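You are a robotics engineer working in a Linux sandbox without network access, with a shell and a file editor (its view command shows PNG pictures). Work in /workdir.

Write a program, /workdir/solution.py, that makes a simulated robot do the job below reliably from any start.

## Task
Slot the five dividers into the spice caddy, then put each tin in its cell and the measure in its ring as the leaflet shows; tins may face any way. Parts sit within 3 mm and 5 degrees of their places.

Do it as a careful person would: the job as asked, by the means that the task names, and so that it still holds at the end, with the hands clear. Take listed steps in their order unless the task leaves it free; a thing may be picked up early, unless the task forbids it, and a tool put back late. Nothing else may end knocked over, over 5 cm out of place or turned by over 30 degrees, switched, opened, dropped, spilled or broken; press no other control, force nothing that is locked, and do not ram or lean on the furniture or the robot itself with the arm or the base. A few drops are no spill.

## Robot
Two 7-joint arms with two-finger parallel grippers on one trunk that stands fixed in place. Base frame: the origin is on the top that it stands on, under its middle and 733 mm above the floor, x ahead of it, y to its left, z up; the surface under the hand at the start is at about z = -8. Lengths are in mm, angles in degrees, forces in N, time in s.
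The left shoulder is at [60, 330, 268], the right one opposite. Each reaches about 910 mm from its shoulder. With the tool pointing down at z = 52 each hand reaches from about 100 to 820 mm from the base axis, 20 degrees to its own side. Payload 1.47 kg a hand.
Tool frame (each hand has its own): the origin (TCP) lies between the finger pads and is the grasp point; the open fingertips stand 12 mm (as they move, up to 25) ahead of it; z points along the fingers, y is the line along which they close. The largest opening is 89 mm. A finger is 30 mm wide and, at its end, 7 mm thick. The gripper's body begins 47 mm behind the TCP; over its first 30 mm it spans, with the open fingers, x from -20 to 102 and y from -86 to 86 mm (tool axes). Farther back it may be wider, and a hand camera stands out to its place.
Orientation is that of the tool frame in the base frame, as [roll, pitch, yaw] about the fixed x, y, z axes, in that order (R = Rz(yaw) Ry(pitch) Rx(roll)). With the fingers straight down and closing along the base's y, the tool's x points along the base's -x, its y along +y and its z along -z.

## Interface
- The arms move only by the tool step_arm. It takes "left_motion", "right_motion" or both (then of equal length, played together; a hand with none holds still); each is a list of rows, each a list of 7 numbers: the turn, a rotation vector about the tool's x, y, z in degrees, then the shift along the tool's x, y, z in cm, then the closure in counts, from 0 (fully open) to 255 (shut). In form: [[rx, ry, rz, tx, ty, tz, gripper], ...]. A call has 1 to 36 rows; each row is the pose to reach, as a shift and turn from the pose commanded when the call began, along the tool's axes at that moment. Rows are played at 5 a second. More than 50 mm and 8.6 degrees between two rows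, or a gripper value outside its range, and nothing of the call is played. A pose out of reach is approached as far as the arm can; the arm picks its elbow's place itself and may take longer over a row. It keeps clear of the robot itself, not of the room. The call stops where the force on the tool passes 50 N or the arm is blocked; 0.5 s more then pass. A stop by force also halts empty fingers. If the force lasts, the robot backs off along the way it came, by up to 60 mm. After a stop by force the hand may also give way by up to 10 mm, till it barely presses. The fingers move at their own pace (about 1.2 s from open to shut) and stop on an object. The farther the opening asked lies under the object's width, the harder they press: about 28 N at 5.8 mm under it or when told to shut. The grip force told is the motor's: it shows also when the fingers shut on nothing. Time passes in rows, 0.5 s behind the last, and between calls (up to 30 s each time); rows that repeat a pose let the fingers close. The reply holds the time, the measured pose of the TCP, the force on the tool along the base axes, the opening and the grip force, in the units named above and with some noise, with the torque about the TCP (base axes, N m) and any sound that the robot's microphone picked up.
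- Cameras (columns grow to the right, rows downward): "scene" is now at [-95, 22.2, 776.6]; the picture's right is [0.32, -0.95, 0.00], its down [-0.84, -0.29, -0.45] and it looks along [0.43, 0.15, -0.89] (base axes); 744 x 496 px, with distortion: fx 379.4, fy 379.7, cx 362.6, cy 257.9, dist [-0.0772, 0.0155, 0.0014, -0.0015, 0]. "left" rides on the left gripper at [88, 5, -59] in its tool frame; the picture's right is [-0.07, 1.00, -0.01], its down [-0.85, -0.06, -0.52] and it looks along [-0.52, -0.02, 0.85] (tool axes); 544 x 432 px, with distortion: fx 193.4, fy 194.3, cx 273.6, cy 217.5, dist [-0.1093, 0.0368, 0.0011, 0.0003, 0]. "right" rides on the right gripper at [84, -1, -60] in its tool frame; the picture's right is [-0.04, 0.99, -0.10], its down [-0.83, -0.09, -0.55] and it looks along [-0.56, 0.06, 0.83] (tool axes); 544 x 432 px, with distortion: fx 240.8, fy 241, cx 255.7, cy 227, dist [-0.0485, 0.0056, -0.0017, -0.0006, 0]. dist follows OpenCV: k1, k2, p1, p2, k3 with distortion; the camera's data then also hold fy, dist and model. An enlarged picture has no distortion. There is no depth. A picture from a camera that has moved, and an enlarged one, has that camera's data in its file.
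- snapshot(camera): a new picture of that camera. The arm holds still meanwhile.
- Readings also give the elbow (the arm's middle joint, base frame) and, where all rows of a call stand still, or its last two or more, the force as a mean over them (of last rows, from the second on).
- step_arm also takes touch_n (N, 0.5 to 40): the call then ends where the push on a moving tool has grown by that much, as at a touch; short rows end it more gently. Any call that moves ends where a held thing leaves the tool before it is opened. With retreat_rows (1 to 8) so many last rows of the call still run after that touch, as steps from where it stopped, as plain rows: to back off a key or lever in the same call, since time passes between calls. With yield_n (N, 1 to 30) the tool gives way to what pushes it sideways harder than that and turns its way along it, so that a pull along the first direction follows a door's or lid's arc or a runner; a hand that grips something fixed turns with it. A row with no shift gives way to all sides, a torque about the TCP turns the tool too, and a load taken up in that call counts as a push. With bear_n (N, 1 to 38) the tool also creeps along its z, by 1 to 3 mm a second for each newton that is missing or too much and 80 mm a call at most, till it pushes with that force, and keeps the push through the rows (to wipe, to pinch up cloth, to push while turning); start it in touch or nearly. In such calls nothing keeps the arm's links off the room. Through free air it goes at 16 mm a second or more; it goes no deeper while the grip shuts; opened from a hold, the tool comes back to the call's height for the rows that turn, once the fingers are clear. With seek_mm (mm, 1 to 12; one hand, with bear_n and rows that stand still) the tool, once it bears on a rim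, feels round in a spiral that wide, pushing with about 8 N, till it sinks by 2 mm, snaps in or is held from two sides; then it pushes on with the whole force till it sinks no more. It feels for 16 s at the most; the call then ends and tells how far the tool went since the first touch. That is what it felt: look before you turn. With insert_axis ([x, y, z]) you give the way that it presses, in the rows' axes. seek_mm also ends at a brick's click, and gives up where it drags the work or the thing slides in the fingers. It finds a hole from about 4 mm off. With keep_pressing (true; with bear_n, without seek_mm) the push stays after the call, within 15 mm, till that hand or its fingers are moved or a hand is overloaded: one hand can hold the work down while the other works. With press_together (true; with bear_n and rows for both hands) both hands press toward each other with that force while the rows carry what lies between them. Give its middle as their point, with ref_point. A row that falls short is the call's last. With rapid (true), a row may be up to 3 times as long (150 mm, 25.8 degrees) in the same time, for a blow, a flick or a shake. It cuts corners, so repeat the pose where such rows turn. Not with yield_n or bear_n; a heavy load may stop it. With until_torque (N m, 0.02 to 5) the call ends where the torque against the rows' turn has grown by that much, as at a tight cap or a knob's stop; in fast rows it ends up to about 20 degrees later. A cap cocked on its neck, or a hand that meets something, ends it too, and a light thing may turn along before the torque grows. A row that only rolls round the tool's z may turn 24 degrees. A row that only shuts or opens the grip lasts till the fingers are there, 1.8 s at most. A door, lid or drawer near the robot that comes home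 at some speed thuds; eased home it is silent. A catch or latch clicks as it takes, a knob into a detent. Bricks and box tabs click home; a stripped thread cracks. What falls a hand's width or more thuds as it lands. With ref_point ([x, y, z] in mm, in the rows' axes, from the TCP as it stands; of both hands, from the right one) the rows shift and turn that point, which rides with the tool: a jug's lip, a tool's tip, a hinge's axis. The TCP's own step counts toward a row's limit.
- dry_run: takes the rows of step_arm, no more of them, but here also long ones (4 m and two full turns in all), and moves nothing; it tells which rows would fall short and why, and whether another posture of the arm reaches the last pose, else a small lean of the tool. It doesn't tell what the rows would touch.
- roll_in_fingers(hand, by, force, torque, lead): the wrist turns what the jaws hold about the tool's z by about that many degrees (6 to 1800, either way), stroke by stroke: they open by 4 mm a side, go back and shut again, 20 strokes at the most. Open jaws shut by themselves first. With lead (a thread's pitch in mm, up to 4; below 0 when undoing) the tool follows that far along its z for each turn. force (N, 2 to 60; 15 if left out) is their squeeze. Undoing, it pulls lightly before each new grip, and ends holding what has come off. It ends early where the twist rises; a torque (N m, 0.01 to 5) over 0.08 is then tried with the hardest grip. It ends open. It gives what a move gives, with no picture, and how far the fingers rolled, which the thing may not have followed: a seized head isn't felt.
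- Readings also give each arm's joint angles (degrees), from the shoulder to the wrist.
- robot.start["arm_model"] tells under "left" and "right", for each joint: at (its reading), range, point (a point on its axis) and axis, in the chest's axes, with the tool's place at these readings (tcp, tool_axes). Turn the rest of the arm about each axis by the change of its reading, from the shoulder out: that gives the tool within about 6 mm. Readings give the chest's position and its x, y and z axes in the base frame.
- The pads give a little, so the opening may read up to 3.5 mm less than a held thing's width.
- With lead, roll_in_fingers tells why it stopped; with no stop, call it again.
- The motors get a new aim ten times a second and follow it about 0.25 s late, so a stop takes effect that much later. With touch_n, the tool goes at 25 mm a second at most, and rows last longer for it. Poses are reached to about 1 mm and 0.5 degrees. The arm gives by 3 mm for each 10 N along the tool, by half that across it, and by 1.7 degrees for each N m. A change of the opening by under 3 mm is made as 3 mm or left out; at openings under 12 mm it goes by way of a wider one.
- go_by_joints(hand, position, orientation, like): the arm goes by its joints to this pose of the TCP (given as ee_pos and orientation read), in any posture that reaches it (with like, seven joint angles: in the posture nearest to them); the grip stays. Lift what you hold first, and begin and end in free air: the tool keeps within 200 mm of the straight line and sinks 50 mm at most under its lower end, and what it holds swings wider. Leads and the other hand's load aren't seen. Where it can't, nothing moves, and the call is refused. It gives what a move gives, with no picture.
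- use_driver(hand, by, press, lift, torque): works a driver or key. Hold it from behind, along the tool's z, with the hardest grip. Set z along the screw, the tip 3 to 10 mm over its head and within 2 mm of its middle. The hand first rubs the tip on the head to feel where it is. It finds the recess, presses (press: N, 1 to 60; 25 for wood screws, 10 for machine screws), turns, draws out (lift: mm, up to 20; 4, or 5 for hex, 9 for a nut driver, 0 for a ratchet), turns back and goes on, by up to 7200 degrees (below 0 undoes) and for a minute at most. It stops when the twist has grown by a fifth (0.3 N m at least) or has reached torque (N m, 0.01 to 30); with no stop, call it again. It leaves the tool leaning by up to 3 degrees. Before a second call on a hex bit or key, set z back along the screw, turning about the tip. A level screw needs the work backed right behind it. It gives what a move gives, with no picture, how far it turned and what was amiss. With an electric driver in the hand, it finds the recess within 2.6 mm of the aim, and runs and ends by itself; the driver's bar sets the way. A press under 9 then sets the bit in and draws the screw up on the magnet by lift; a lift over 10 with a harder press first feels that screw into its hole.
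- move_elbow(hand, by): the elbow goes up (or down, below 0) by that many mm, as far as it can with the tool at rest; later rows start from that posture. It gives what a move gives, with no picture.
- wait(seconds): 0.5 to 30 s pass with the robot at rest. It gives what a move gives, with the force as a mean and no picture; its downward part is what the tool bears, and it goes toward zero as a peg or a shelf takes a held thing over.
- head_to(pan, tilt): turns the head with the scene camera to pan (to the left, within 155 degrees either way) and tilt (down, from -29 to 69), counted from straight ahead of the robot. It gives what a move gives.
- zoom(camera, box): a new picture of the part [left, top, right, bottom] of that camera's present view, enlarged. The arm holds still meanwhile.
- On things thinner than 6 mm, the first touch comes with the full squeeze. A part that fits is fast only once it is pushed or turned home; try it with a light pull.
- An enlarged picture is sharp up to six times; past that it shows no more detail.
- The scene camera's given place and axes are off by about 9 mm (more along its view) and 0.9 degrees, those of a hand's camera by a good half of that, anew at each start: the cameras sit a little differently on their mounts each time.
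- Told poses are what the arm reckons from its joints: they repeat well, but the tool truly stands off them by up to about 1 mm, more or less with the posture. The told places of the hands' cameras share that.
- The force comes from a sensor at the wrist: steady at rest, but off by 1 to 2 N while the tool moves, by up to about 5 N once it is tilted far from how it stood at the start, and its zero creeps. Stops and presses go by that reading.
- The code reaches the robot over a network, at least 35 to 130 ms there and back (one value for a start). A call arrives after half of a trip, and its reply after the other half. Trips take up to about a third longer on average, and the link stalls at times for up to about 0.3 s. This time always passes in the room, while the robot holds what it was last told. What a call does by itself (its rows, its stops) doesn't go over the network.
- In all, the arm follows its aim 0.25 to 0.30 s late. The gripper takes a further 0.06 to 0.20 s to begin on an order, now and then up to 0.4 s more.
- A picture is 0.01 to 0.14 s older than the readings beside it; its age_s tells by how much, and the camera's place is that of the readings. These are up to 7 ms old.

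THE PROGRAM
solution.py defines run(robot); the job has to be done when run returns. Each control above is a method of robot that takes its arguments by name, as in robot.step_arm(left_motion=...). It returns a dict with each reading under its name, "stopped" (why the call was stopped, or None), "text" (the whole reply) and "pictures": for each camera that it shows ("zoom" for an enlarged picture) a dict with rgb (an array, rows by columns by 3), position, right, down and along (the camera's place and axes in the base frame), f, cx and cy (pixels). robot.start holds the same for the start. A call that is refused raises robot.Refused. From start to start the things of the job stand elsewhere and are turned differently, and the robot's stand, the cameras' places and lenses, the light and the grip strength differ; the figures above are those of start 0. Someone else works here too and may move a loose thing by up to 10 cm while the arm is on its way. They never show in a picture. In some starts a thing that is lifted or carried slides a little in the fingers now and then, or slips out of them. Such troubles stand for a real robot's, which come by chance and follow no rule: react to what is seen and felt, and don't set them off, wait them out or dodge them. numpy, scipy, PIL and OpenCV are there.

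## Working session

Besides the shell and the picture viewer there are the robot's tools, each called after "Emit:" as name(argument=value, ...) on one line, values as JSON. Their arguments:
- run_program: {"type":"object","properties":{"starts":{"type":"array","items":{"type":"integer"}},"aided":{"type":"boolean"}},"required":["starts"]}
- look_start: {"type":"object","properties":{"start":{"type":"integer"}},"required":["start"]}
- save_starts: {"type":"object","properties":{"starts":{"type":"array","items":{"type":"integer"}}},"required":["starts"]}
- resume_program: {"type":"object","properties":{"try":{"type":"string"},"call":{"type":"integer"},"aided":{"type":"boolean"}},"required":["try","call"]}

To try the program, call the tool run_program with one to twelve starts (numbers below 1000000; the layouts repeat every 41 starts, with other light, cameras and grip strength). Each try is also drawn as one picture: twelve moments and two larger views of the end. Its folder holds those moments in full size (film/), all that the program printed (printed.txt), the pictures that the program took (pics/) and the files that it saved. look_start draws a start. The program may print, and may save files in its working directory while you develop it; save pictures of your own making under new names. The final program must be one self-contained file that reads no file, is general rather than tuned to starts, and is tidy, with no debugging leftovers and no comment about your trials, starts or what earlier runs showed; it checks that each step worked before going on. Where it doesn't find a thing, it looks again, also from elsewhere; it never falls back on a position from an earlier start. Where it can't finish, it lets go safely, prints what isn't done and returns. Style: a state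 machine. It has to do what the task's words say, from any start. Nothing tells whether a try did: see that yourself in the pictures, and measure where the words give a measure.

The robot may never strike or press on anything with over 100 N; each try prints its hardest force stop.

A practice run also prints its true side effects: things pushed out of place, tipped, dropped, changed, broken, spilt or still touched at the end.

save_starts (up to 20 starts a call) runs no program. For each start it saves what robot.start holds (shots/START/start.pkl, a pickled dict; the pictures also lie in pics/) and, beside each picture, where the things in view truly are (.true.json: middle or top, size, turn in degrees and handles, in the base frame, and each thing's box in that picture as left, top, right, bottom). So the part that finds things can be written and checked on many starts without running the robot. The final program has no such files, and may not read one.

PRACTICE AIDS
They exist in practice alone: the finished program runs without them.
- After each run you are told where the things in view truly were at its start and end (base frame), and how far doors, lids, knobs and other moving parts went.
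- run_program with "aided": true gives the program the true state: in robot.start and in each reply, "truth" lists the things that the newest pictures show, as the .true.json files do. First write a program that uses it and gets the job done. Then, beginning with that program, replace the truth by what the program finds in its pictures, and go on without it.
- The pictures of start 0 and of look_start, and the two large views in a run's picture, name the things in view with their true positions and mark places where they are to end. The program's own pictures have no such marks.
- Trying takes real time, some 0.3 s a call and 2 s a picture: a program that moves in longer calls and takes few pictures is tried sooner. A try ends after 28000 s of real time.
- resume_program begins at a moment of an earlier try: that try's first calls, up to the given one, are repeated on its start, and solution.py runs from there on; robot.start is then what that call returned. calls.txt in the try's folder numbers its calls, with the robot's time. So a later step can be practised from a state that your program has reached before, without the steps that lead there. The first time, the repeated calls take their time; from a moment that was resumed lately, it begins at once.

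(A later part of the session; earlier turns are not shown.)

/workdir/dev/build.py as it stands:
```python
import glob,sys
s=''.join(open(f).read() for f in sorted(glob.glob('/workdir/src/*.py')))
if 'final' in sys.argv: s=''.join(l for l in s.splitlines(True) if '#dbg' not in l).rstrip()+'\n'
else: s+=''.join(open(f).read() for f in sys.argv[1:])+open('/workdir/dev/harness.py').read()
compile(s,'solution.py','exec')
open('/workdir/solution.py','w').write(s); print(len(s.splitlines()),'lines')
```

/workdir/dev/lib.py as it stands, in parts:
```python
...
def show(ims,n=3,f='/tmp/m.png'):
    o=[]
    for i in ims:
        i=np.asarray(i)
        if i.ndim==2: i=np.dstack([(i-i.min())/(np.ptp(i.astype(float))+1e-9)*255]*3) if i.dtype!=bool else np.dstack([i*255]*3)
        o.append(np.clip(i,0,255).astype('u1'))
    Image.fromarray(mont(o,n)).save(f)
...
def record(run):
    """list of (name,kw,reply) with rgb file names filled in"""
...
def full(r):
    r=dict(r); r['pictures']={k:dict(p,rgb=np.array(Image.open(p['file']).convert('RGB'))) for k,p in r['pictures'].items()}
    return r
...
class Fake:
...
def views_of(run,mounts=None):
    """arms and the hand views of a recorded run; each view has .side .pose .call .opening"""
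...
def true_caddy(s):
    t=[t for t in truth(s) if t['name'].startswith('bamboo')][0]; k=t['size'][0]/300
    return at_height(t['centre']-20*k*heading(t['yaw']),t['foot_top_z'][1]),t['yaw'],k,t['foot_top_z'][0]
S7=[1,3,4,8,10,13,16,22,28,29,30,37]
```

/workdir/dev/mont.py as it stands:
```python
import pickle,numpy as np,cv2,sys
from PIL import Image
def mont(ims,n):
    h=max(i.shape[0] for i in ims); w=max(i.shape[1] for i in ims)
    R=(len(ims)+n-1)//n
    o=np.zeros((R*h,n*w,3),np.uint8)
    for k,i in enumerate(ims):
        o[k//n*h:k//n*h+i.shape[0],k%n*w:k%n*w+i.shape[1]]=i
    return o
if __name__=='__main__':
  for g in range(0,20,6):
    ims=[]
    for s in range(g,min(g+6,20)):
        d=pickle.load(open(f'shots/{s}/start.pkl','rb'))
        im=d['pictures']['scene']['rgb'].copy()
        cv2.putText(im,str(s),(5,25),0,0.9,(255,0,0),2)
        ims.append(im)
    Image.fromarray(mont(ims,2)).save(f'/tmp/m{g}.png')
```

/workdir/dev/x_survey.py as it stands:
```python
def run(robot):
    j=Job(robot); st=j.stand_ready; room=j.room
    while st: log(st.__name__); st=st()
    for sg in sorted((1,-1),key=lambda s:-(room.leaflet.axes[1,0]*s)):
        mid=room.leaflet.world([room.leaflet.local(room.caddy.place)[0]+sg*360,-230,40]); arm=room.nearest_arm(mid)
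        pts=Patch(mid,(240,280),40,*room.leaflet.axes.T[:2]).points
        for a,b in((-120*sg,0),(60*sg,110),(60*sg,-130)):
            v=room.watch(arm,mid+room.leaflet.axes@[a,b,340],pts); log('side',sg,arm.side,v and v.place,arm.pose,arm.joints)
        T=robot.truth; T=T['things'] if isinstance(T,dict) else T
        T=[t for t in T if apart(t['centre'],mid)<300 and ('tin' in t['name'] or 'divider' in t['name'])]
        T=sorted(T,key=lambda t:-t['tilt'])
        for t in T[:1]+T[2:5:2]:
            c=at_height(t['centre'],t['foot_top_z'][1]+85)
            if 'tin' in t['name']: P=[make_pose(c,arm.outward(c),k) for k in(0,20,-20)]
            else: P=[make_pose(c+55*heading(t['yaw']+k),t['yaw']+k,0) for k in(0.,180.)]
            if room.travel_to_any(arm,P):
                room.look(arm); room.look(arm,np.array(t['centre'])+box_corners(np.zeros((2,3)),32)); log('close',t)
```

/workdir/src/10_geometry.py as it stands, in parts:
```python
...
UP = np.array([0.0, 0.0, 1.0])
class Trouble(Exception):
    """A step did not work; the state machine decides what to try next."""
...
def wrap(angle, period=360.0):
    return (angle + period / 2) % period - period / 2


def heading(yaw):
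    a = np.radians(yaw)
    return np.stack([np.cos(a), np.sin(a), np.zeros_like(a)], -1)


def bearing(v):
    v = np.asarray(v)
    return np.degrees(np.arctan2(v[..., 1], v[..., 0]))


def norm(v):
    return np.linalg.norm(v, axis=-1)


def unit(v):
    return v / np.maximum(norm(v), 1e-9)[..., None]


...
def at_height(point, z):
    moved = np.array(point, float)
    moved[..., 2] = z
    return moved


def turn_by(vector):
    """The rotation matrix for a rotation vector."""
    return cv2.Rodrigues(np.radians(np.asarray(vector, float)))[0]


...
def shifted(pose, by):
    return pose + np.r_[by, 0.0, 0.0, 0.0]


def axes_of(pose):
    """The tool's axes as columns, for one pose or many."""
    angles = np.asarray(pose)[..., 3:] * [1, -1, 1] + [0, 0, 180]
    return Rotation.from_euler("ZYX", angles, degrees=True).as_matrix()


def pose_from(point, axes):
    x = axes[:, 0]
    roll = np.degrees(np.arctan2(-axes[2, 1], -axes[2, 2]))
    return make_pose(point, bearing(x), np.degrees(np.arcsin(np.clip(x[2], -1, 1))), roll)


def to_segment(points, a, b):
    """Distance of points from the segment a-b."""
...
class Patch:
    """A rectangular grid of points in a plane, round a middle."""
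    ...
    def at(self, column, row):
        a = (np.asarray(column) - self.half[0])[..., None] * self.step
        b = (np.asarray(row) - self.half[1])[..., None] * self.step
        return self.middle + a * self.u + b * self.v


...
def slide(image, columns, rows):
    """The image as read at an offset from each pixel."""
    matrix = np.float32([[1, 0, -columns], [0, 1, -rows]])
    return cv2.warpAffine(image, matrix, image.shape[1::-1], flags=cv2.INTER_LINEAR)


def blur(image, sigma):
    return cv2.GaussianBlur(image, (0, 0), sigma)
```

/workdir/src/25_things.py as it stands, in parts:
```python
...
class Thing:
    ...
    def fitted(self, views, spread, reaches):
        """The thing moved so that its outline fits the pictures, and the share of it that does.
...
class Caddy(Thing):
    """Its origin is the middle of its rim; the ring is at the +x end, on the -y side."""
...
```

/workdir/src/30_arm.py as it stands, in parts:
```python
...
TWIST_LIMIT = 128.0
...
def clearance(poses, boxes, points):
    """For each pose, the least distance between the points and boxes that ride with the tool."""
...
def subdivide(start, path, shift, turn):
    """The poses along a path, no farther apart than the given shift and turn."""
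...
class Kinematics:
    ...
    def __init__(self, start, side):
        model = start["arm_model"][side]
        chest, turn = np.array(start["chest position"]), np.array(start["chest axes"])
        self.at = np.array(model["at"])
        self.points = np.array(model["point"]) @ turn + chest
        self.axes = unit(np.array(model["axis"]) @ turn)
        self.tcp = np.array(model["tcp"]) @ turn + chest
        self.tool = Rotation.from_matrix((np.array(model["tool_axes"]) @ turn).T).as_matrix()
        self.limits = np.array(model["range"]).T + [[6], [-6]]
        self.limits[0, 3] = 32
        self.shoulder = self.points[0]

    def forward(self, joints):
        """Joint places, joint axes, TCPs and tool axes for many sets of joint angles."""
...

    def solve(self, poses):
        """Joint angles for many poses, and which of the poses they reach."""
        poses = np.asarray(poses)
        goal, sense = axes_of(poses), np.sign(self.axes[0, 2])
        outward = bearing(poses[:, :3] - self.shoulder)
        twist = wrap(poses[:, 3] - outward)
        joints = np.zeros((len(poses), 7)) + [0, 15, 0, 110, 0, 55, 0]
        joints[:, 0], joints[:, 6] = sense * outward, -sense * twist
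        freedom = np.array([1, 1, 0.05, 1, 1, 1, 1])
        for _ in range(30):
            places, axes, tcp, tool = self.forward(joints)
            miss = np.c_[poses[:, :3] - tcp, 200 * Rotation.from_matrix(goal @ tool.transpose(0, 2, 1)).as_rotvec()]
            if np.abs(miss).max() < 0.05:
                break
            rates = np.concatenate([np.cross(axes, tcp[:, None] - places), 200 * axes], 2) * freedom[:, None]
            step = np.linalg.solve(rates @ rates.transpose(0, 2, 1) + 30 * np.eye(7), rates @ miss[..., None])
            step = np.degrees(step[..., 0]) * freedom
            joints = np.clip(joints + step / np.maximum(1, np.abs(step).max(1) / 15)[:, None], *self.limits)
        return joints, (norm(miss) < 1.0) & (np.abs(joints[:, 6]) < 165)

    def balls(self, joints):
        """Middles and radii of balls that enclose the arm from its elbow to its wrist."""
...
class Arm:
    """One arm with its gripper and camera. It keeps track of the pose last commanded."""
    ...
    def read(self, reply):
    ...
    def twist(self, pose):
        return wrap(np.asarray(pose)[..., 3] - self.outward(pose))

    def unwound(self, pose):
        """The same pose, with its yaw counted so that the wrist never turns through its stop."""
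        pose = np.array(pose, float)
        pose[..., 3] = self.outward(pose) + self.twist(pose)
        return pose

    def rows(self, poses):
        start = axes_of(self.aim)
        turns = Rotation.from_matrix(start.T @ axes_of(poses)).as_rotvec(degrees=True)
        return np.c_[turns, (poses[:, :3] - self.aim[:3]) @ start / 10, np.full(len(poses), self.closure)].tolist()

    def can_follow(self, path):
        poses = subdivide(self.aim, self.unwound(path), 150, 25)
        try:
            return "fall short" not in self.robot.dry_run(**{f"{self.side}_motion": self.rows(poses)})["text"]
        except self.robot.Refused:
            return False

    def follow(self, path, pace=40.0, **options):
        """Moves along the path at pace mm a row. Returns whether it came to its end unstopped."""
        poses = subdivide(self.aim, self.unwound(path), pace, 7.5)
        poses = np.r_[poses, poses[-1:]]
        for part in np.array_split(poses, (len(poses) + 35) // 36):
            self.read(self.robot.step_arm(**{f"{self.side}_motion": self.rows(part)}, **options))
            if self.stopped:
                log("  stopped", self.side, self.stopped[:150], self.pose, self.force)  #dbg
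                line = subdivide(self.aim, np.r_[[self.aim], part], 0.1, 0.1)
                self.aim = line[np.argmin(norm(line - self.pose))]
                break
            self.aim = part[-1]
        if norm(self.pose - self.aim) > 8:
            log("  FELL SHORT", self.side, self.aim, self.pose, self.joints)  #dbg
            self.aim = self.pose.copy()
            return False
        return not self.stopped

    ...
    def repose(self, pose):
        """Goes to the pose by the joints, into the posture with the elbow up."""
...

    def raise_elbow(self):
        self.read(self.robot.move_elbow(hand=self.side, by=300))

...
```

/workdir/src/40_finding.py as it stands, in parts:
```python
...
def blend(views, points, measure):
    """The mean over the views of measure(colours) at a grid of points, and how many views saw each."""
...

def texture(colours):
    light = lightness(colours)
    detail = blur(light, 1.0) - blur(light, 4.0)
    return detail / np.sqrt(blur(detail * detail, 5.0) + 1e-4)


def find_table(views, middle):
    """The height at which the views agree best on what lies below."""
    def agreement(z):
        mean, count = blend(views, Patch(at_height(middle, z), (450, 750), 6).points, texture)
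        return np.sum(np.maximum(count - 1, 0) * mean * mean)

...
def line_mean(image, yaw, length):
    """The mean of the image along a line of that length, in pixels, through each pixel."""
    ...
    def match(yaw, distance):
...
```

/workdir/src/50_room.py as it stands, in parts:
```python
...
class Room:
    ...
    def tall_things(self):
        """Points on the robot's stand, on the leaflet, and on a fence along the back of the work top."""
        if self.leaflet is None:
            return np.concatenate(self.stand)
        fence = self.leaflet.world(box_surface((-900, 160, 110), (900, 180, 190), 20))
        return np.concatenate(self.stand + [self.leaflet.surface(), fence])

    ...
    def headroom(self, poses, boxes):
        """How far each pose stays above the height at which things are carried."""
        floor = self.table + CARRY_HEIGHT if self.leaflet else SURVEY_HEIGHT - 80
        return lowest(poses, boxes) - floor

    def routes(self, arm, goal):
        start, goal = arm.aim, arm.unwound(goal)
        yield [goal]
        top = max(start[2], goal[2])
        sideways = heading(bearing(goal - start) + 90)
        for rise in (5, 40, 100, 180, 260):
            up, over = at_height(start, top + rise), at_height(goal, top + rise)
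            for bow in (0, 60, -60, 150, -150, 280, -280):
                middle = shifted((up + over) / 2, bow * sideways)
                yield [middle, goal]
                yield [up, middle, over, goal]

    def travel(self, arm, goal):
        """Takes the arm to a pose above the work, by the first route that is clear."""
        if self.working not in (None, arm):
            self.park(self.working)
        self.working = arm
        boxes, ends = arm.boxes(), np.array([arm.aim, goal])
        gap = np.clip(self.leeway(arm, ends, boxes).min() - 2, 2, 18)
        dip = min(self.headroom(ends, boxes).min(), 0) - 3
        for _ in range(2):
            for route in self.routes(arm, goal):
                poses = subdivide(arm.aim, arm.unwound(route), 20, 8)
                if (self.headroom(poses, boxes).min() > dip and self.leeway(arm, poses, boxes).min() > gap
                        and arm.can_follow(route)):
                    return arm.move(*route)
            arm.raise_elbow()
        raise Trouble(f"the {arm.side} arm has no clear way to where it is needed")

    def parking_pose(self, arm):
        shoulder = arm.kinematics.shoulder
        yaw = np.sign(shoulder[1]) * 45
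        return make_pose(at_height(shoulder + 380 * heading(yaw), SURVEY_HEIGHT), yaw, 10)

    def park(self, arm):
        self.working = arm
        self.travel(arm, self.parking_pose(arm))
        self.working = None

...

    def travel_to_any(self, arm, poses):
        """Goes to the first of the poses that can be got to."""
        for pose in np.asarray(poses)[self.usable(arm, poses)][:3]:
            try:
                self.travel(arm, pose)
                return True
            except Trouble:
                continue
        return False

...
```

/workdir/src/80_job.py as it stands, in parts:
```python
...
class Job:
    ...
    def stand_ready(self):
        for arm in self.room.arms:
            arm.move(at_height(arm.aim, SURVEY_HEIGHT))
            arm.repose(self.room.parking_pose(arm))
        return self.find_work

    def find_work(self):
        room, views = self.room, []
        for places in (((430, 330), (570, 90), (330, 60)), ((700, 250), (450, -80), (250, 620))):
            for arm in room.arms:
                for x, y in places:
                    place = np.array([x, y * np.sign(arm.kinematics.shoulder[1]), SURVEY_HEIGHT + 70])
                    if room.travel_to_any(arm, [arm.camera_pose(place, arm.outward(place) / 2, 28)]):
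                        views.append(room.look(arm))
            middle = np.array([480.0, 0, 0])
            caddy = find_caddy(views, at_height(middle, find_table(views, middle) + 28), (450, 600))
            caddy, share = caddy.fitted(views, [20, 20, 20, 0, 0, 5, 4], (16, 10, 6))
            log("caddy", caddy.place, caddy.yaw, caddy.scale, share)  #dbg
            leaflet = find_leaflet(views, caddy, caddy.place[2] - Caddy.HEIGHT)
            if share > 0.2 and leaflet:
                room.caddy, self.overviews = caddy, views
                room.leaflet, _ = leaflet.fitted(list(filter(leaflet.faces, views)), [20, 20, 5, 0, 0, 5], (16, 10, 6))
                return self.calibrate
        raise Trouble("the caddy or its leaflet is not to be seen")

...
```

```bash
cd /workdir && python3 - <<'E'
exec(open('/workdir/dev/lib.py').read())
for s in(10,28,13):
  R=record(f'008_start{s}')
  r=Fake(); r.start=full(R[0][2]); a=Arm(r,'right'); k=0
  for n,kw,r in R[4:5]+R[14:46]:
    if n in('step_arm','go_by_joints'):
        a.read(r); pl=a.kinematics.forward(a.joints[None])[0][0]; sh=a.kinematics.shoulder; e=np.array(r['right_elbow'])
        ax=unit(pl[5]-sh); u=unit(UP-ax*ax[2]); sw=np.degrees(np.arctan2((e-sh)@np.cross(ax,u),(e-sh)@u))
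        print(a.pose,a.twist(a.pose).round(),a.joints,e,round(sw))
print(R[0][2]['arm_model']['right']['range'],R[4][2]['text'][:300])
E
```

```text
[ 328.1 -598.5  380.3  -45.1   10.    -0. ] -0.0 [-45.5 -26.7   0.3 120.2   0.2  76.5  -0.1] [   1.  -269.   552.9] 0
[ 328.5 -598.3  380.3  -44.9   10.    -0.1] 0.0 [-45.5 -26.7   0.4 120.1   0.1  76.5  -0.2] [   1.  -269.   553.1] 0
[ 379.2 -328.   354.3    0.1   28.1   -0.1] -0.0 [-18.2 -56.7  11.9 148.   16.3  60.7 -13.7] [-141.9 -251.9  472. ] -22
[519.7 -99.3 355.2  12.7  27.9   0. ] -14.0 [-22.2 -19.5  45.4 119.8  11.1  46.8   6.4] [  16.  -272.   556.9] -18
[282.3 -78.1 354.4  22.5  28.2  -0.2] -26.0 [  5.2 -61.7  33.  143.   27.5  65.6   2.1] [-179.1 -323.   445.9] -57
[586.7  -6.2 -52.5 -87.   24.9   0.2] -119.0 [-109.6  -83.6  116.9   62.9   45.6   75.2  107.2] [202.9 -69.  277.1] -64
[589.7 -45.5 -29.9 -31.7   0.3   0.1] -60.0 [-113.2  -61.6  130.3   90.9   55.1   54.6   29.6] [205.  -94.  377.9] -42
[539.6 -70.9  69.6  28.1  35.    0.2] -0.0 [-109.7  -26.7  145.6  124.8  107.2    6.5  -90.1] [ 144.9 -180.   510. ] -15
[579.8 -49.7 -48.5  28.2   4.8   0. ] -0.0 [-114.6  -57.1  137.5   98.5   55.4   42.1  -33.3] [ 202.9 -102.   394.9] -35
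[ 585.  -100.5  -41.1   88.2   35.2    0.1] 65.0 [-138.9  -49.   149.   104.8   83.2   54.9 -133.3] [ 267.1 -185.9  426.1] -23
[594.2 -52.8 -27.9 143.3   5.1   0.1] 116.0 [-123.2  -57.   139.9   88.3   47.5   55.4 -144.3] [ 235.  -125.1  394. ] -33
[ 329.1 -598.8  379.4  -45.    10.     0.1] 0.0 [-45.7 -26.6   0.5 120.1   0.4  76.4  -0.3] [   2.  -269.9  554.2] 0
[ 329.4 -598.5  379.5  -44.9   10.     0.1] 0.0 [-45.7 -26.5   0.5 120.1   0.4  76.5  -0.3] [   2.  -269.9  554.2] 0
[ 378.2 -323.4  355.4   -0.1   28.     0.1] -1.0 [-18.3 -56.9  12.6 147.7  16.8  61.3 -13.3] [-143.  -250.9  471. ] -24
[518.3 -95.1 355.2  12.4  28.    0.1] -15.0 [-23.3 -19.9  46.7 119.7  11.7  46.9   6.9] [  13.9 -268.9  555.9] -19
[279.8 -74.3 355.4  22.5  28.    0.1] -27.0 [  5.1 -61.5  33.3 142.5  27.9  65.9   2.4] [-177.9 -323.   445.9] -57
[560.8  86.7 -26.2 -78.4  24.8   0.2] -118.0 [-110.8  -85.6  115.7   45.2   44.2   83.2  110.7] [208.8 -72.  268.1] -64
[566.   50.2  -2.7 -23.2   0.1  -0. ] -60.0 [-107.2  -64.3  127.2   81.3   54.5   61.7   32.6] [181.9 -77.  366.1] -46
[515.9  17.3  95.9  36.6  34.8   0.1] -1.0 [-101.9  -25.8  145.9  123.3   85.4    6.1  -69. ] [ 123.1 -172.9  512.9] -14
[552.8  44.3 -20.8  36.7   4.8   0. ] -1.0 [-108.   -57.2  136.7   91.9   50.9   46.8  -28.6] [176.8 -87.  395.2] -35
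[564.1  -9.7 -13.6  96.5  35.1   0. ] 64.0 [-132.3  -47.2  151.   101.1   78.1   54.3 -127.3] [ 244.8 -165.2  432.9] -21
[568.6  35.3  -0.7 151.9   4.9  -0.2] 116.0 [-119.   -56.3  142.5   81.7   42.1   58.7 -140.4] [ 217.  -112.   396.1] -31
[ 328.7 -598.9  380.3  -45.1    9.8    0. ] -0.0 [-45.2 -26.4   0.1 119.8   0.   76.8   0. ] [   0.9 -271.   553.9] 0
[ 328.8 -598.7  380.   -44.9    9.8   -0.1] 0.0 [-45.1 -26.4   0.1 119.9   0.   76.7  -0.1] [   0.9 -271.   553.9] 0
[ 376.9 -331.7  353.9   -0.1   28.2   -0.1] 0.0 [-18.3 -57.1  11.4 148.3  16.1  60.9 -14.1] [-144.1 -251.   469.9] -22
[ 519.2 -103.6  354.2   12.6   27.9   -0. ] -14.0 [-21.9 -19.9  44.6 120.4  11.5  46.7   5.9] [  13.9 -272.   556. ] -18
[282.1 -82.3 353.5  22.5  28.1  -0.2] -26.0 [  5.1 -62.2  32.5 143.5  27.6  65.9   1.5] [-179.9 -323.1  444.1] -57
[268.7 147.4 137.5 -53.   25.    0.3] -119.0 [ 63.8  27.1  13.2  96.4 -26.1  75.4 140.2] [ 128.  -164.1  505.9] 6
[294.3 112.9 161.3   2.1   0.1   0.1] -60.0 [ 42.5  10.6  20.6 116.2  -4.7  53.9  63.4] [ 123.2 -246.9  546.9] 4
[271.9  64.6 259.7  61.8  35.    0.2] 0.0 [ 58.2 -25.6   3.8 151.2   4.9  19.5  -3.8] [  14.9 -395.8  554.9] -2
[292.4 103.8 143.4  62.    5.1   0.1] 0.0 [ 55.3   6.9   6.6 124.8  -1.   43.2   0.5] [ 105. -255.  553.] 1
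[327.5  68.6 149.8 122.2  34.9  -0.2] 66.0 [  41.4    5.1    2.8  129.8   48.1   48.1 -112.1] [ 116.9 -277.   554.9] 0
[307.2 116.  163.7 177.    4.9  -0.1] 116.0 [  55.8   13.     3.8  111.4    4.2   57.9 -119.9] [ 122.9 -230.8  541.9] 1
[[-175.0, 175.0], [-116.0, 118.0], [-175.0, 175.0], [-3.0, 181.0], [-175.0, 175.0], [-95.0, 178.0], [-175.0, 175.0]] t: 10.0
left_ee_pos: [328.3, 598.4, 380.2]
left_orientation: [179.9, -10.0, 44.9]
left_wrist_force: [0.1, 0.1, 0.0]
left_moment: [0.0, 0.01, 0.01]
left_grip_width: 88.8
left_finger_force: 0.2
left_joint angles: [-45.0, -26.7, -0.1, 120.2, 0.1, 76.5, -0.2]
left_elbow: [-0.1, 270.2, 553.0]
right_ee_po
```

View /workdir/runs/008_start10/film.png

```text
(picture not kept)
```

```bash
cd /workdir && python3 - <<'E'
s=open('src/40_finding.py').read()
s=s.replace('''    return detail / np.sqrt(blur(detail * detail, 5.0) + 1e-4)
''','''    detail /= np.sqrt(blur(detail * detail, 5.0) + 1e-3)
    return np.dstack([detail, detail * detail])
''').replace("return np.sum(np.maximum(count - 1, 0) * mean * mean)","return np.sum(count * mean[..., 0] ** 2 - mean[..., 1])")
s=s.replace('''def texture(colours):
''','''def texture(colours):
    """The fine detail, evened out in strength, and its square."""
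''')
open('src/40_finding.py','w').write(s)
E
cat > /tmp/a.py <<'E'
exec(open('/workdir/dev/lib.py').read())
def log(*a): pass
ims=[]
for s in (1,3,4,8,16,22):
    arms,L=views_of(f'007_start{s}'); V=[L[i]() for i in (2,3,6,7)]; t=time.time()
    z=find_table(V,[480,0,0]); T=true_caddy(s); print(s,z-T[3])
    P=Patch([480,0,z+28],(600,450),4,(0,-1,0),(-1,0,0)).points
    ims+=[blend(V,P,lambda c:c)[0],blend(V,P,woodiness)[0],blend(V,P,warm_lightness)[0].clip(3.5)]
show(ims,6)
E
python3 /tmp/a.py
```

```text
1 21.0
3 24.0
4 4.0
8 28.0
16 4.0
22 3.0
```

View /tmp/m.png

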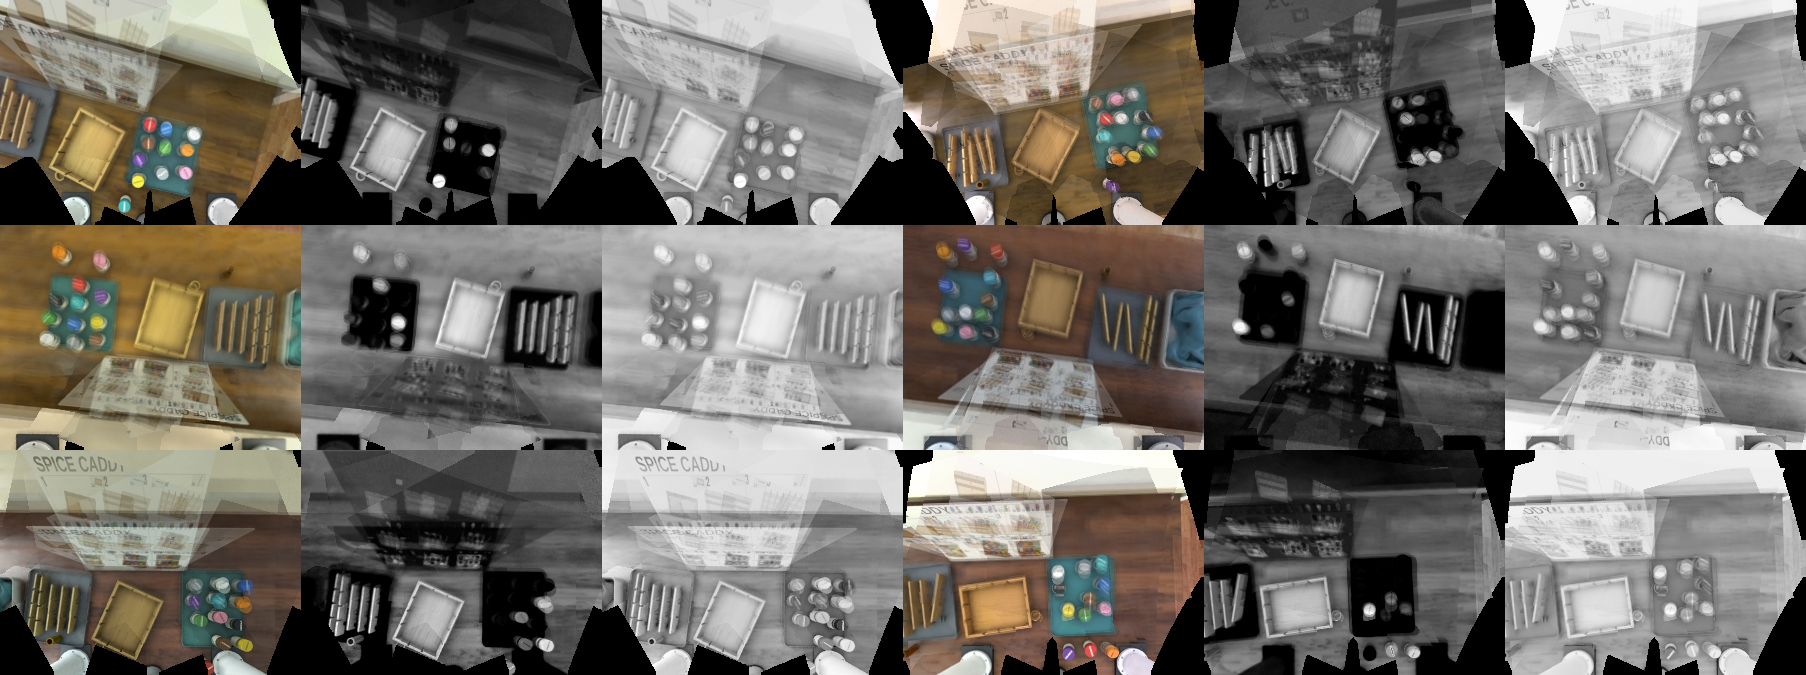

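```bash
cd /workdir && cat > dev/ed.py <<'E'
"""helpers for editing the sources"""
import re,glob
def _file(key): return glob.glob(f'/workdir/src/{key}*.py')[0]
def sub(key,a,b):
    f=_file(key); s=open(f).read(); assert s.count(a)==1,(s.count(a),a); open(f,'w').write(s.replace(a,b))
def redef(key,name,text,nth=0):
    """replace def/class `name` (with its body) by text"""
    f=_file(key); L=open(f).read().split('\n')
    i=[k for k,l in enumerate(L) if re.match(rf'\s*(def|class) {name}\b',l)][nth]
    ind=len(L[i])-len(L[i].lstrip()); j=i+1
    while j<len(L) and (not L[j].strip() or len(L[j])-len(L[j].lstrip())>ind): j+=1
    while not L[j-1].strip(): j-=1
    if text.strip(): L[i:j]=text.strip('\n').split('\n')
    else: del L[i-1:j+(ind==0)]
    open(f,'w').write('\n'.join(L))
E
python3 - <<'E'
exec(open('/workdir/dev/ed.py').read())
redef('40','find_caddy','''
def find_caddy(views, middle, half, scale=None):
    """The wooden rim at the middle's height that stands out best on all four sides.

    While its scale is unknown, the caddy is still empty and is known by its wooden floor too.
    """
    patch = Patch(middle, half, 4)
    wood = blend(views, patch.points, woodiness)[0]
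    rim, floor, gap = wood, 1.0, 10
    if scale is None:
        rim, gap, scale = cv2.dilate(wood, np.ones((4, 4))), 20, 1.0
        floor = np.minimum(ndimage.minimum_filter(wood, 25) / 0.6, 1)
    best = (-np.inf, None)
    for yaw in np.arange(0.0, 180.0, 3):
        sides = []
        for turn, reach, length in zip(range(0, 360, 90), [Caddy.HALF_X, Caddy.HALF_Y] * 2, [180, 235] * 2):
            outward = heading(yaw + turn)[:2] / patch.step
            outside = slide(wood, *(gap * outward))
            fall = np.tanh(8 * (rim - outside) / (rim + outside + 0.3))
            sides.append(slide(line_mean(fall, yaw + turn + 90, length / patch.step), *((reach * scale - 4) * outward)))
        _, score, _, pixel = cv2.minMaxLoc((np.min(sides, 0) + np.mean(sides, 0)) * floor)
        if score > best[0]:
            best = score, Caddy(patch.at(*pixel), turn_by(UP * yaw), scale)
    return best[1]
''')
redef('10','pose_from','''
def pose_from(point, axes):
    """The pose, or the poses, of a tool with these axes."""
    tilt = np.degrees(np.arcsin(np.clip(axes[..., 2, 0], -1, 1)))
    roll = np.degrees(np.arctan2(-axes[..., 2, 1], -axes[..., 2, 2]))
    return np.concatenate([point, np.stack([bearing(axes[..., 0]), tilt, roll], -1)], -1)
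''')
sub('30',"        self.limits[0, 3] = 32\n","        self.limits[0, [1, 3]] = -48, 32\n")
redef('30','can_follow','''
    def can_follow(self, path):
        poses = subdivide(self.aim, self.unwound(path), 40, 7.5)
        return bool(self.robot.dry_run(**{f"{self.side}_motion": self.rows(poses)})["every row is in reach"])
''')
sub('30',"(len(poses) + 35) // 36","(len(poses) + 21) // 22")
redef('30','repose','''
    def swing(self, pose, joints):
        """Goes to the pose by the joints."""
        angles = Rotation.from_matrix(axes_of(pose)).as_euler("xyz", degrees=True)
        self.read(self.robot.go_by_joints(hand=self.side, position=pose[:3].tolist(),
                                          orientation=angles.tolist(), like=joints.tolist()))
        self.aim = self.unwound(pose)
        if self.stopped or norm(self.pose - self.aim) > 5:
            log("  swing stopped", self.stopped, self.pose, self.aim)  #dbg
            self.aim = self.pose.copy()
            raise Trouble(f"the {self.side} arm was stopped on its way")
        if np.abs(self.joints - joints).max() > 10: log("  POSTURE", self.joints, joints)  #dbg
''')
redef('30','raise_elbow','')
redef('50','leeway','''
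    def leeway(self, arm, joints, boxes):
        """For each posture, how far the arm stays from the tall things."""
        points = self.tall_things()
        middles, radii = arm.kinematics.balls(joints)
        gaps = cKDTree(points).query(middles)[0]
        if self.caddy:
            gaps = np.minimum(gaps, middles[..., 2] - self.table - 50)
        return np.minimum(clearance(arm.kinematics.poses(joints), boxes, points), (gaps - radii).min(1))
''')
redef('50','routes','''
    def routes(self, arm, goal):
        start, goal = arm.aim, arm.unwound(goal)
        yield [goal]
        top = max(start[2], goal[2])
        sideways = heading(bearing(goal - start) + 90)
        for rise in (15, 50, 110, 190, 280):
            up, over = at_height(start, top + rise), at_height(goal, top + rise)
            middles = [shifted((up + over) / 2, bow * sideways) for bow in (0, 70, -70, 160, -160, 280, -280)]
            yield from ([middle, goal] for middle in middles + [up, over])
            yield [up, over, goal]
            for middle in middles:
                yield from ([up, middle, goal], [middle, over, goal], [up, middle, over, goal])
''')
redef('50','travel','''
    def travel(self, arm, goal):
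        """Takes the arm to a pose above the work, by the first route that is clear."""
        if self.working not in (None, arm):
            self.park(self.working)
        self.working = arm
        boxes, refusals = arm.boxes(), 0
        ends = np.r_[[arm.joints], arm.kinematics.solve([goal])[0]]
        gap = min(self.leeway(arm, ends, boxes).min() - 2, 18)
        dip = min(self.headroom(arm.kinematics.poses(ends), boxes).min(), 0) - 6
        for route in self.routes(arm, goal):
            postures, reached = arm.kinematics.solve(route)
            swept = subdivide(arm.joints, postures, 2, 10)
            if (reached.all() and self.headroom(arm.kinematics.poses(swept), boxes).min() > dip
                    and self.leeway(arm, swept, boxes).min() > gap):
                if len(route) > 1: log("  route", np.array(route))  #dbg
                try:
                    for pose, joints in zip(route, postures):
                        arm.swing(pose, joints)
                    return
                except arm.robot.Refused:
                    refusals += 1
                    if refusals > 4:
                        break
        raise Trouble(f"the {arm.side} arm has no clear way to where it is needed")
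''')
redef('50','usable','''
    def usable(self, arm, poses, boxes, gap=22.0):
        """Which of the poses the arm can take with that much leeway."""
        joints, good = arm.kinematics.solve(poses)
        good &= np.abs(joints[:, 6]) < TWIST_LIMIT
        if good.any():
            good[good] = self.leeway(arm, joints[good], boxes) > gap
        return good
''')
redef('50','travel_to_any','''
    def travel_to_any(self, arm, poses):
        """Goes to the first of the poses that is clear above the work. Returns whether there was one."""
        poses, boxes = np.asarray(poses), arm.boxes()
        poses = poses[self.usable(arm, poses, boxes) & (self.headroom(poses, boxes) > 0)]
        if len(poses):
            self.travel(arm, poses[0])
        return len(poses) > 0
''')
sub('30','''    def solve(self, poses):''','''    def poses(self, joints):
        return pose_from(*self.forward(joints)[2:])

    def solve(self, poses):''')
sub('80',"arm.repose(self.room.parking_pose(arm))","pose = self.room.parking_pose(arm)\n            arm.swing(pose, arm.kinematics.solve([pose])[0][0])")
sub('80',"(((430, 330), (570, 90), (330, 60)), ((700, 250), (450, -80), (250, 620)))","(((510, 330), (570, 60), (360, -30)), ((700, 250), (450, -150), (400, 650)))")
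sub('80',"arm.outward(place) / 2, 28)","arm.outward(place) / 2, 22)")
E
cat > /tmp/a.py <<'E'
exec(open('/workdir/dev/lib.py').read())
def log(*a): pass
for s in S7:
    arms,L=views_of(f'007_start{s}'); V=[L[i]() for i in (2,3,6,7)]; t=time.time()
    z=find_table(V,[480,0,0]); T=true_caddy(s)
    c=find_caddy(V,[480,0,z+24],(450,600))
    c,q=c.fitted(V,[20,20,20,0,0,5,4],(16,10,6))
    print(s,z-T[3],c.place-T[0],np.array([wrap(c.yaw-T[1],180),c.scale-T[2],q]),time.time()-t)
R=record('008_start10'); print(repr(R[44][2]['every row is in reach']),repr(R[5][2]['every row is in reach']))
E
python3 /tmp/a.py; sed -i 's/middle) + 28)/middle) + 24)/' src/80_job.py;  python3 dev/build.py dev/x_survey.py
```

```text
1 21.0 [2.65 4.45 6.34] [-0.41 -0.    0.74] 1.874908685684204
3 24.0 [6.93 6.28 4.97] [-0.24  0.    0.53] 1.8710527420043945
4 4.0 [  7.12  -5.46 -20.67] [0.08 0.05 0.69] 1.8952968120574951
8 28.0 [-2.44  0.63 -2.48] [0.14 0.02 0.69] 1.8563201427459717
10 6.0 [ 0.82 -0.14  6.16] [0.64 0.03 0.36] 1.6831412315368652
13 0.0 [ 1.16 -8.33 24.22] [ 0.16 -0.06  0.62] 1.6856341361999512
16 4.0 [ -8.59   0.56 -14.06] [-0.62  0.03  0.85] 1.671748399734497
22 3.0 [ 4.8  -6.53  5.27] [ 0.07 -0.01  0.58] 1.714512825012207
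28 37.0 [-0.79 -0.58  7.35] [ 0.48 -0.    0.38] 1.6874644756317139
29 24.0 [ 7.93 -2.03  5.13] [-0.06  0.    0.77] 1.6731758117675781
30 23.0 [2.32 2.68 6.17] [-0.23 -0.02  0.55] 1.7399702072143555
37 16.0 [-6.16 -1.35 -4.05] [0.58 0.01 0.63] 1.7075183391571045
994 linesTraceback (most recent call last):
  File "/tmp/a.py", line 9, in <module>
    R=record('008_start10'); print(repr(R[44][2]['every row is in reach']),repr(R[5][2]['every row is in reach']))
                                        ~~~~~~~~^^^^^^^^^^^^^^^^^^^^^^^^^
KeyError: 'every row is in reach'
```

```bash
cd /workdir && python3 - <<'E'
exec(open('/workdir/dev/ed.py').read())
redef('30','can_follow','''
    def can_follow(self, path):
        poses = subdivide(self.aim, self.unwound(path), 40, 7.5)
        return "fall short" not in self.robot.dry_run(**{f"{self.side}_motion": self.rows(poses)})["text"]
''')
E
python3 dev/build.py dev/x_survey.py
```

```text
994 lines
```

Emit:
run_program(starts=[10,13,28], aided=true)

```text
start 10: the program ran to its end; ended at 84 s after 71 calls; force stops 0; side effects: none; picture: runs/009_start10/film.png
truly, at the start (base frame, mm): bamboo spice caddy middle [585.0, -37.0, -163.0], turned 77.0 degrees; long caddy divider middle [469.0, -449.0, -163.0], turned 165.0 degrees; long caddy divider middle [480.0, -408.0, -163.0], turned 165.0 degrees; short caddy divider middle [491.0, -368.0, -163.0], turned 165.0 degrees; short caddy divider middle [502.0, -327.0, -163.0], turned 165.0 degrees; short caddy divider middle [513.0, -287.0, -163.0], turned 165.0 degrees; caraway tin middle [545.0, 296.0, -150.0], turned 46.0 degrees; cayenne tin middle [704.0, 346.0, -150.0], turned 93.0 degrees; cinnamon tin middle [460.0, 233.0, -150.0],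 turned 70.0 degrees; fennel tin middle [619.0, 284.0, -150.0], turned 47.0 degrees; garlic tin middle [485.0, 382.0, -150.0], turned 94.0 degrees; juniper tin middle [680.0, 197.0, -150.0], turned 71.0 degrees; nigella tin middle [631.0, 358.0, -150.0], turned 48.0 degrees; oregano tin middle [554.0, 363.0, -156.0], turned -16.0 degrees; paprika tin middle [692.0, 272.0, -150.0], turned 72.0 degrees; poppy tin middle [472.0, 308.0, -150.0], turned 49.0 degrees
truly, at the end (base frame, mm): bamboo spice caddy middle [585.0, -37.0, -163.0], turned 77.0 degrees; long caddy divider middle [469.0, -449.0, -163.0], turned 165.0 degrees; long caddy divider middle [480.0, -408.0, -163.0], turned 165.0 degrees; short caddy divider middle [491.0, -368.0, -163.0], turned 165.0 degrees; short caddy divider middle [502.0, -327.0, -163.0], turned 165.0 degrees; short caddy divider middle [513.0, -287.0, -163.0], turned 165.0 degrees; caraway tin middle [545.0, 296.0, -150.0], turned 46.0 degrees; cayenne tin middle [704.0, 346.0, -150.0], turned 93.0 degrees; cinnamon tin middle [460.0, 233.0, -150.0], turned 70.0 degrees; fennel tin middle [619.0, 284.0, -150.0], turned 47.0 degrees; garlic tin middle [485.0, 382.0, -150.0], turned 94.0 degrees; juniper tin middle [680.0, 197.0, -150.0], turned 71.0 degrees; nigella tin middle [631.0, 358.0, -150.0], turned 48.0 degrees; oregano tin middle [554.0, 363.0, -156.0], turned -16.0 degrees; paprika tin middle [692.0, 272.0, -150.0], turned 72.0 degrees; poppy tin middle [472.0, 308.0, -150.0], turned 49.0 degrees

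start 13: the program ran to its end; ended at 86 s after 68 calls; force stops 0; side effects: none; picture: runs/009_start13/film.png
truly, at the start (base frame, mm): bamboo spice caddy middle [275.0, 112.0, 12.0], turned -171.0 degrees; long caddy divider middle [302.0, 549.0, 11.0], turned 179.0 degrees; long caddy divider middle [302.0, 506.0, 11.0], turned 179.0 degrees; short caddy divider middle [301.0, 462.0, 11.0], turned 179.0 degrees; short caddy divider middle [304.0, 425.0, 11.0], turned -176.0 degrees; short caddy divider middle [292.0, 392.0, 11.0], turned -175.0 degrees; caraway tin middle [195.0, -361.0, 33.0], turned 49.0 degrees; cayenne tin middle [302.0, -296.0, 25.0], turned -95.0 degrees; cinnamon tin middle [430.0, -143.0, 25.0], turned -141.0 degrees; fennel tin middle [216.0, -127.0, 25.0], turned -49.0 degrees; garlic tin middle [299.0, -153.0, 25.0], turned 59.0 degrees; juniper tin middle [40.0, -219.0, 21.0], turned 45.0 degrees; nigella tin middle [382.0, -211.0, 25.0], turned 72.0 degrees; oregano tin middle [460.0, -312.0, 25.0], turned 77.0 degrees; paprika tin middle [228.0, -234.0, 25.0], turned -97.0 degrees; poppy tin middle [312.0, -217.0, 25.0], turned -11.0 degrees
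truly, at the end (base frame, mm): bamboo spice caddy middle [275.0, 112.0, 12.0], turned -171.0 degrees; long caddy divider middle [302.0, 549.0, 11.0], turned 179.0 degrees; long caddy divider middle [302.0, 506.0, 11.0], turned 179.0 degrees; short caddy divider middle [301.0, 462.0, 11.0], turned 179.0 degrees; short caddy divider middle [304.0, 425.0, 11.0], turned -176.0 degrees; short caddy divider middle [292.0, 392.0, 11.0], turned -175.0 degrees; caraway tin middle [195.0, -361.0, 33.0], turned 49.0 degrees; cayenne tin middle [302.0, -296.0, 25.0], turned -95.0 degrees; cinnamon tin middle [430.0, -143.0, 25.0], turned -141.0 degrees; fennel tin middle [216.0, -127.0, 25.0], turned -49.0 degrees; garlic tin middle [299.0, -153.0, 25.0], turned 59.0 degrees; juniper tin middle [40.0, -219.0, 21.0], turned 45.0 degrees; nigella tin middle [382.0, -211.0, 25.0], turned 72.0 degrees; oregano tin middle [460.0, -312.0, 25.0], turned 77.0 degrees; paprika tin middle [228.0, -234.0, 25.0], turned -97.0 degrees; poppy tin middle [312.0, -217.0, 25.0], turned -11.0 degrees

start 28: the program ran to its end; ended at 99 s after 75 calls; force stops 0; side effects: none; picture: runs/009_start28/film.png
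truly, at the start (base frame, mm): bamboo spice caddy middle [584.0, 38.0, -156.0], turned -21.0 degrees; long caddy divider middle [492.0, -413.0, -157.0], turned 172.0 degrees; long caddy divider middle [496.0, -367.0, -157.0], turned -21.0 degrees; short caddy divider middle [512.0, -325.0, -157.0], turned -21.0 degrees; short caddy divider middle [528.0, -282.0, -157.0], turned -21.0 degrees; short caddy divider middle [555.0, -236.0, -157.0], turned 164.0 degrees; caraway tin middle [512.0, 418.0, -143.0], turned -178.0 degrees; cayenne tin middle [732.0, 450.0, -139.0], turned 1.0 degrees; cinnamon tin middle [489.0, 277.0, -143.0], turned 75.0 degrees; fennel tin middle [798.0, 219.0, -147.0], turned 92.0 degrees; garlic tin middle [565.0, 370.0, -143.0], turned -22.0 degrees; juniper tin middle [744.0, 332.0, -136.0], turned -127.0 degrees; nigella tin middle [818.0, 385.0, -147.0], turned -129.0 degrees; oregano tin middle [571.0, 440.0, -143.0], turned 100.0 degrees; paprika tin middle [851.0, 288.0, -147.0], turned -62.0 degrees; poppy tin middle [495.0, 361.0, -143.0], turned 54.0 degrees
truly, at the end (base frame, mm): bamboo spice caddy middle [584.0, 38.0, -156.0], turned -21.0 degrees; long caddy divider middle [492.0, -413.0, -157.0], turned 172.0 degrees; long caddy divider middle [496.0, -367.0, -157.0], turned -21.0 degrees; short caddy divider middle [512.0, -325.0, -157.0], turned -21.0 degrees; short caddy divider middle [528.0, -282.0, -157.0], turned -21.0 degrees; short caddy divider middle [555.0, -236.0, -157.0], turned 164.0 degrees; caraway tin middle [512.0, 418.0, -143.0], turned -178.0 degrees; cayenne tin middle [732.0, 450.0, -139.0], turned 1.0 degrees; cinnamon tin middle [489.0, 277.0, -143.0], turned 75.0 degrees; fennel tin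 middle [798.0, 219.0, -147.0], turned 92.0 degrees; garlic tin middle [565.0, 370.0, -143.0], turned -22.0 degrees; juniper tin middle [744.0, 332.0, -136.0], turned -127.0 degrees; nigella tin middle [818.0, 385.0, -147.0], turned -129.0 degrees; oregano tin middle [571.0, 440.0, -143.0], turned 100.0 degrees; paprika tin middle [851.0, 288.0, -147.0], turned -62.0 degrees; poppy tin middle [495.0, 361.0, -143.0], turned 54.0 degrees
```

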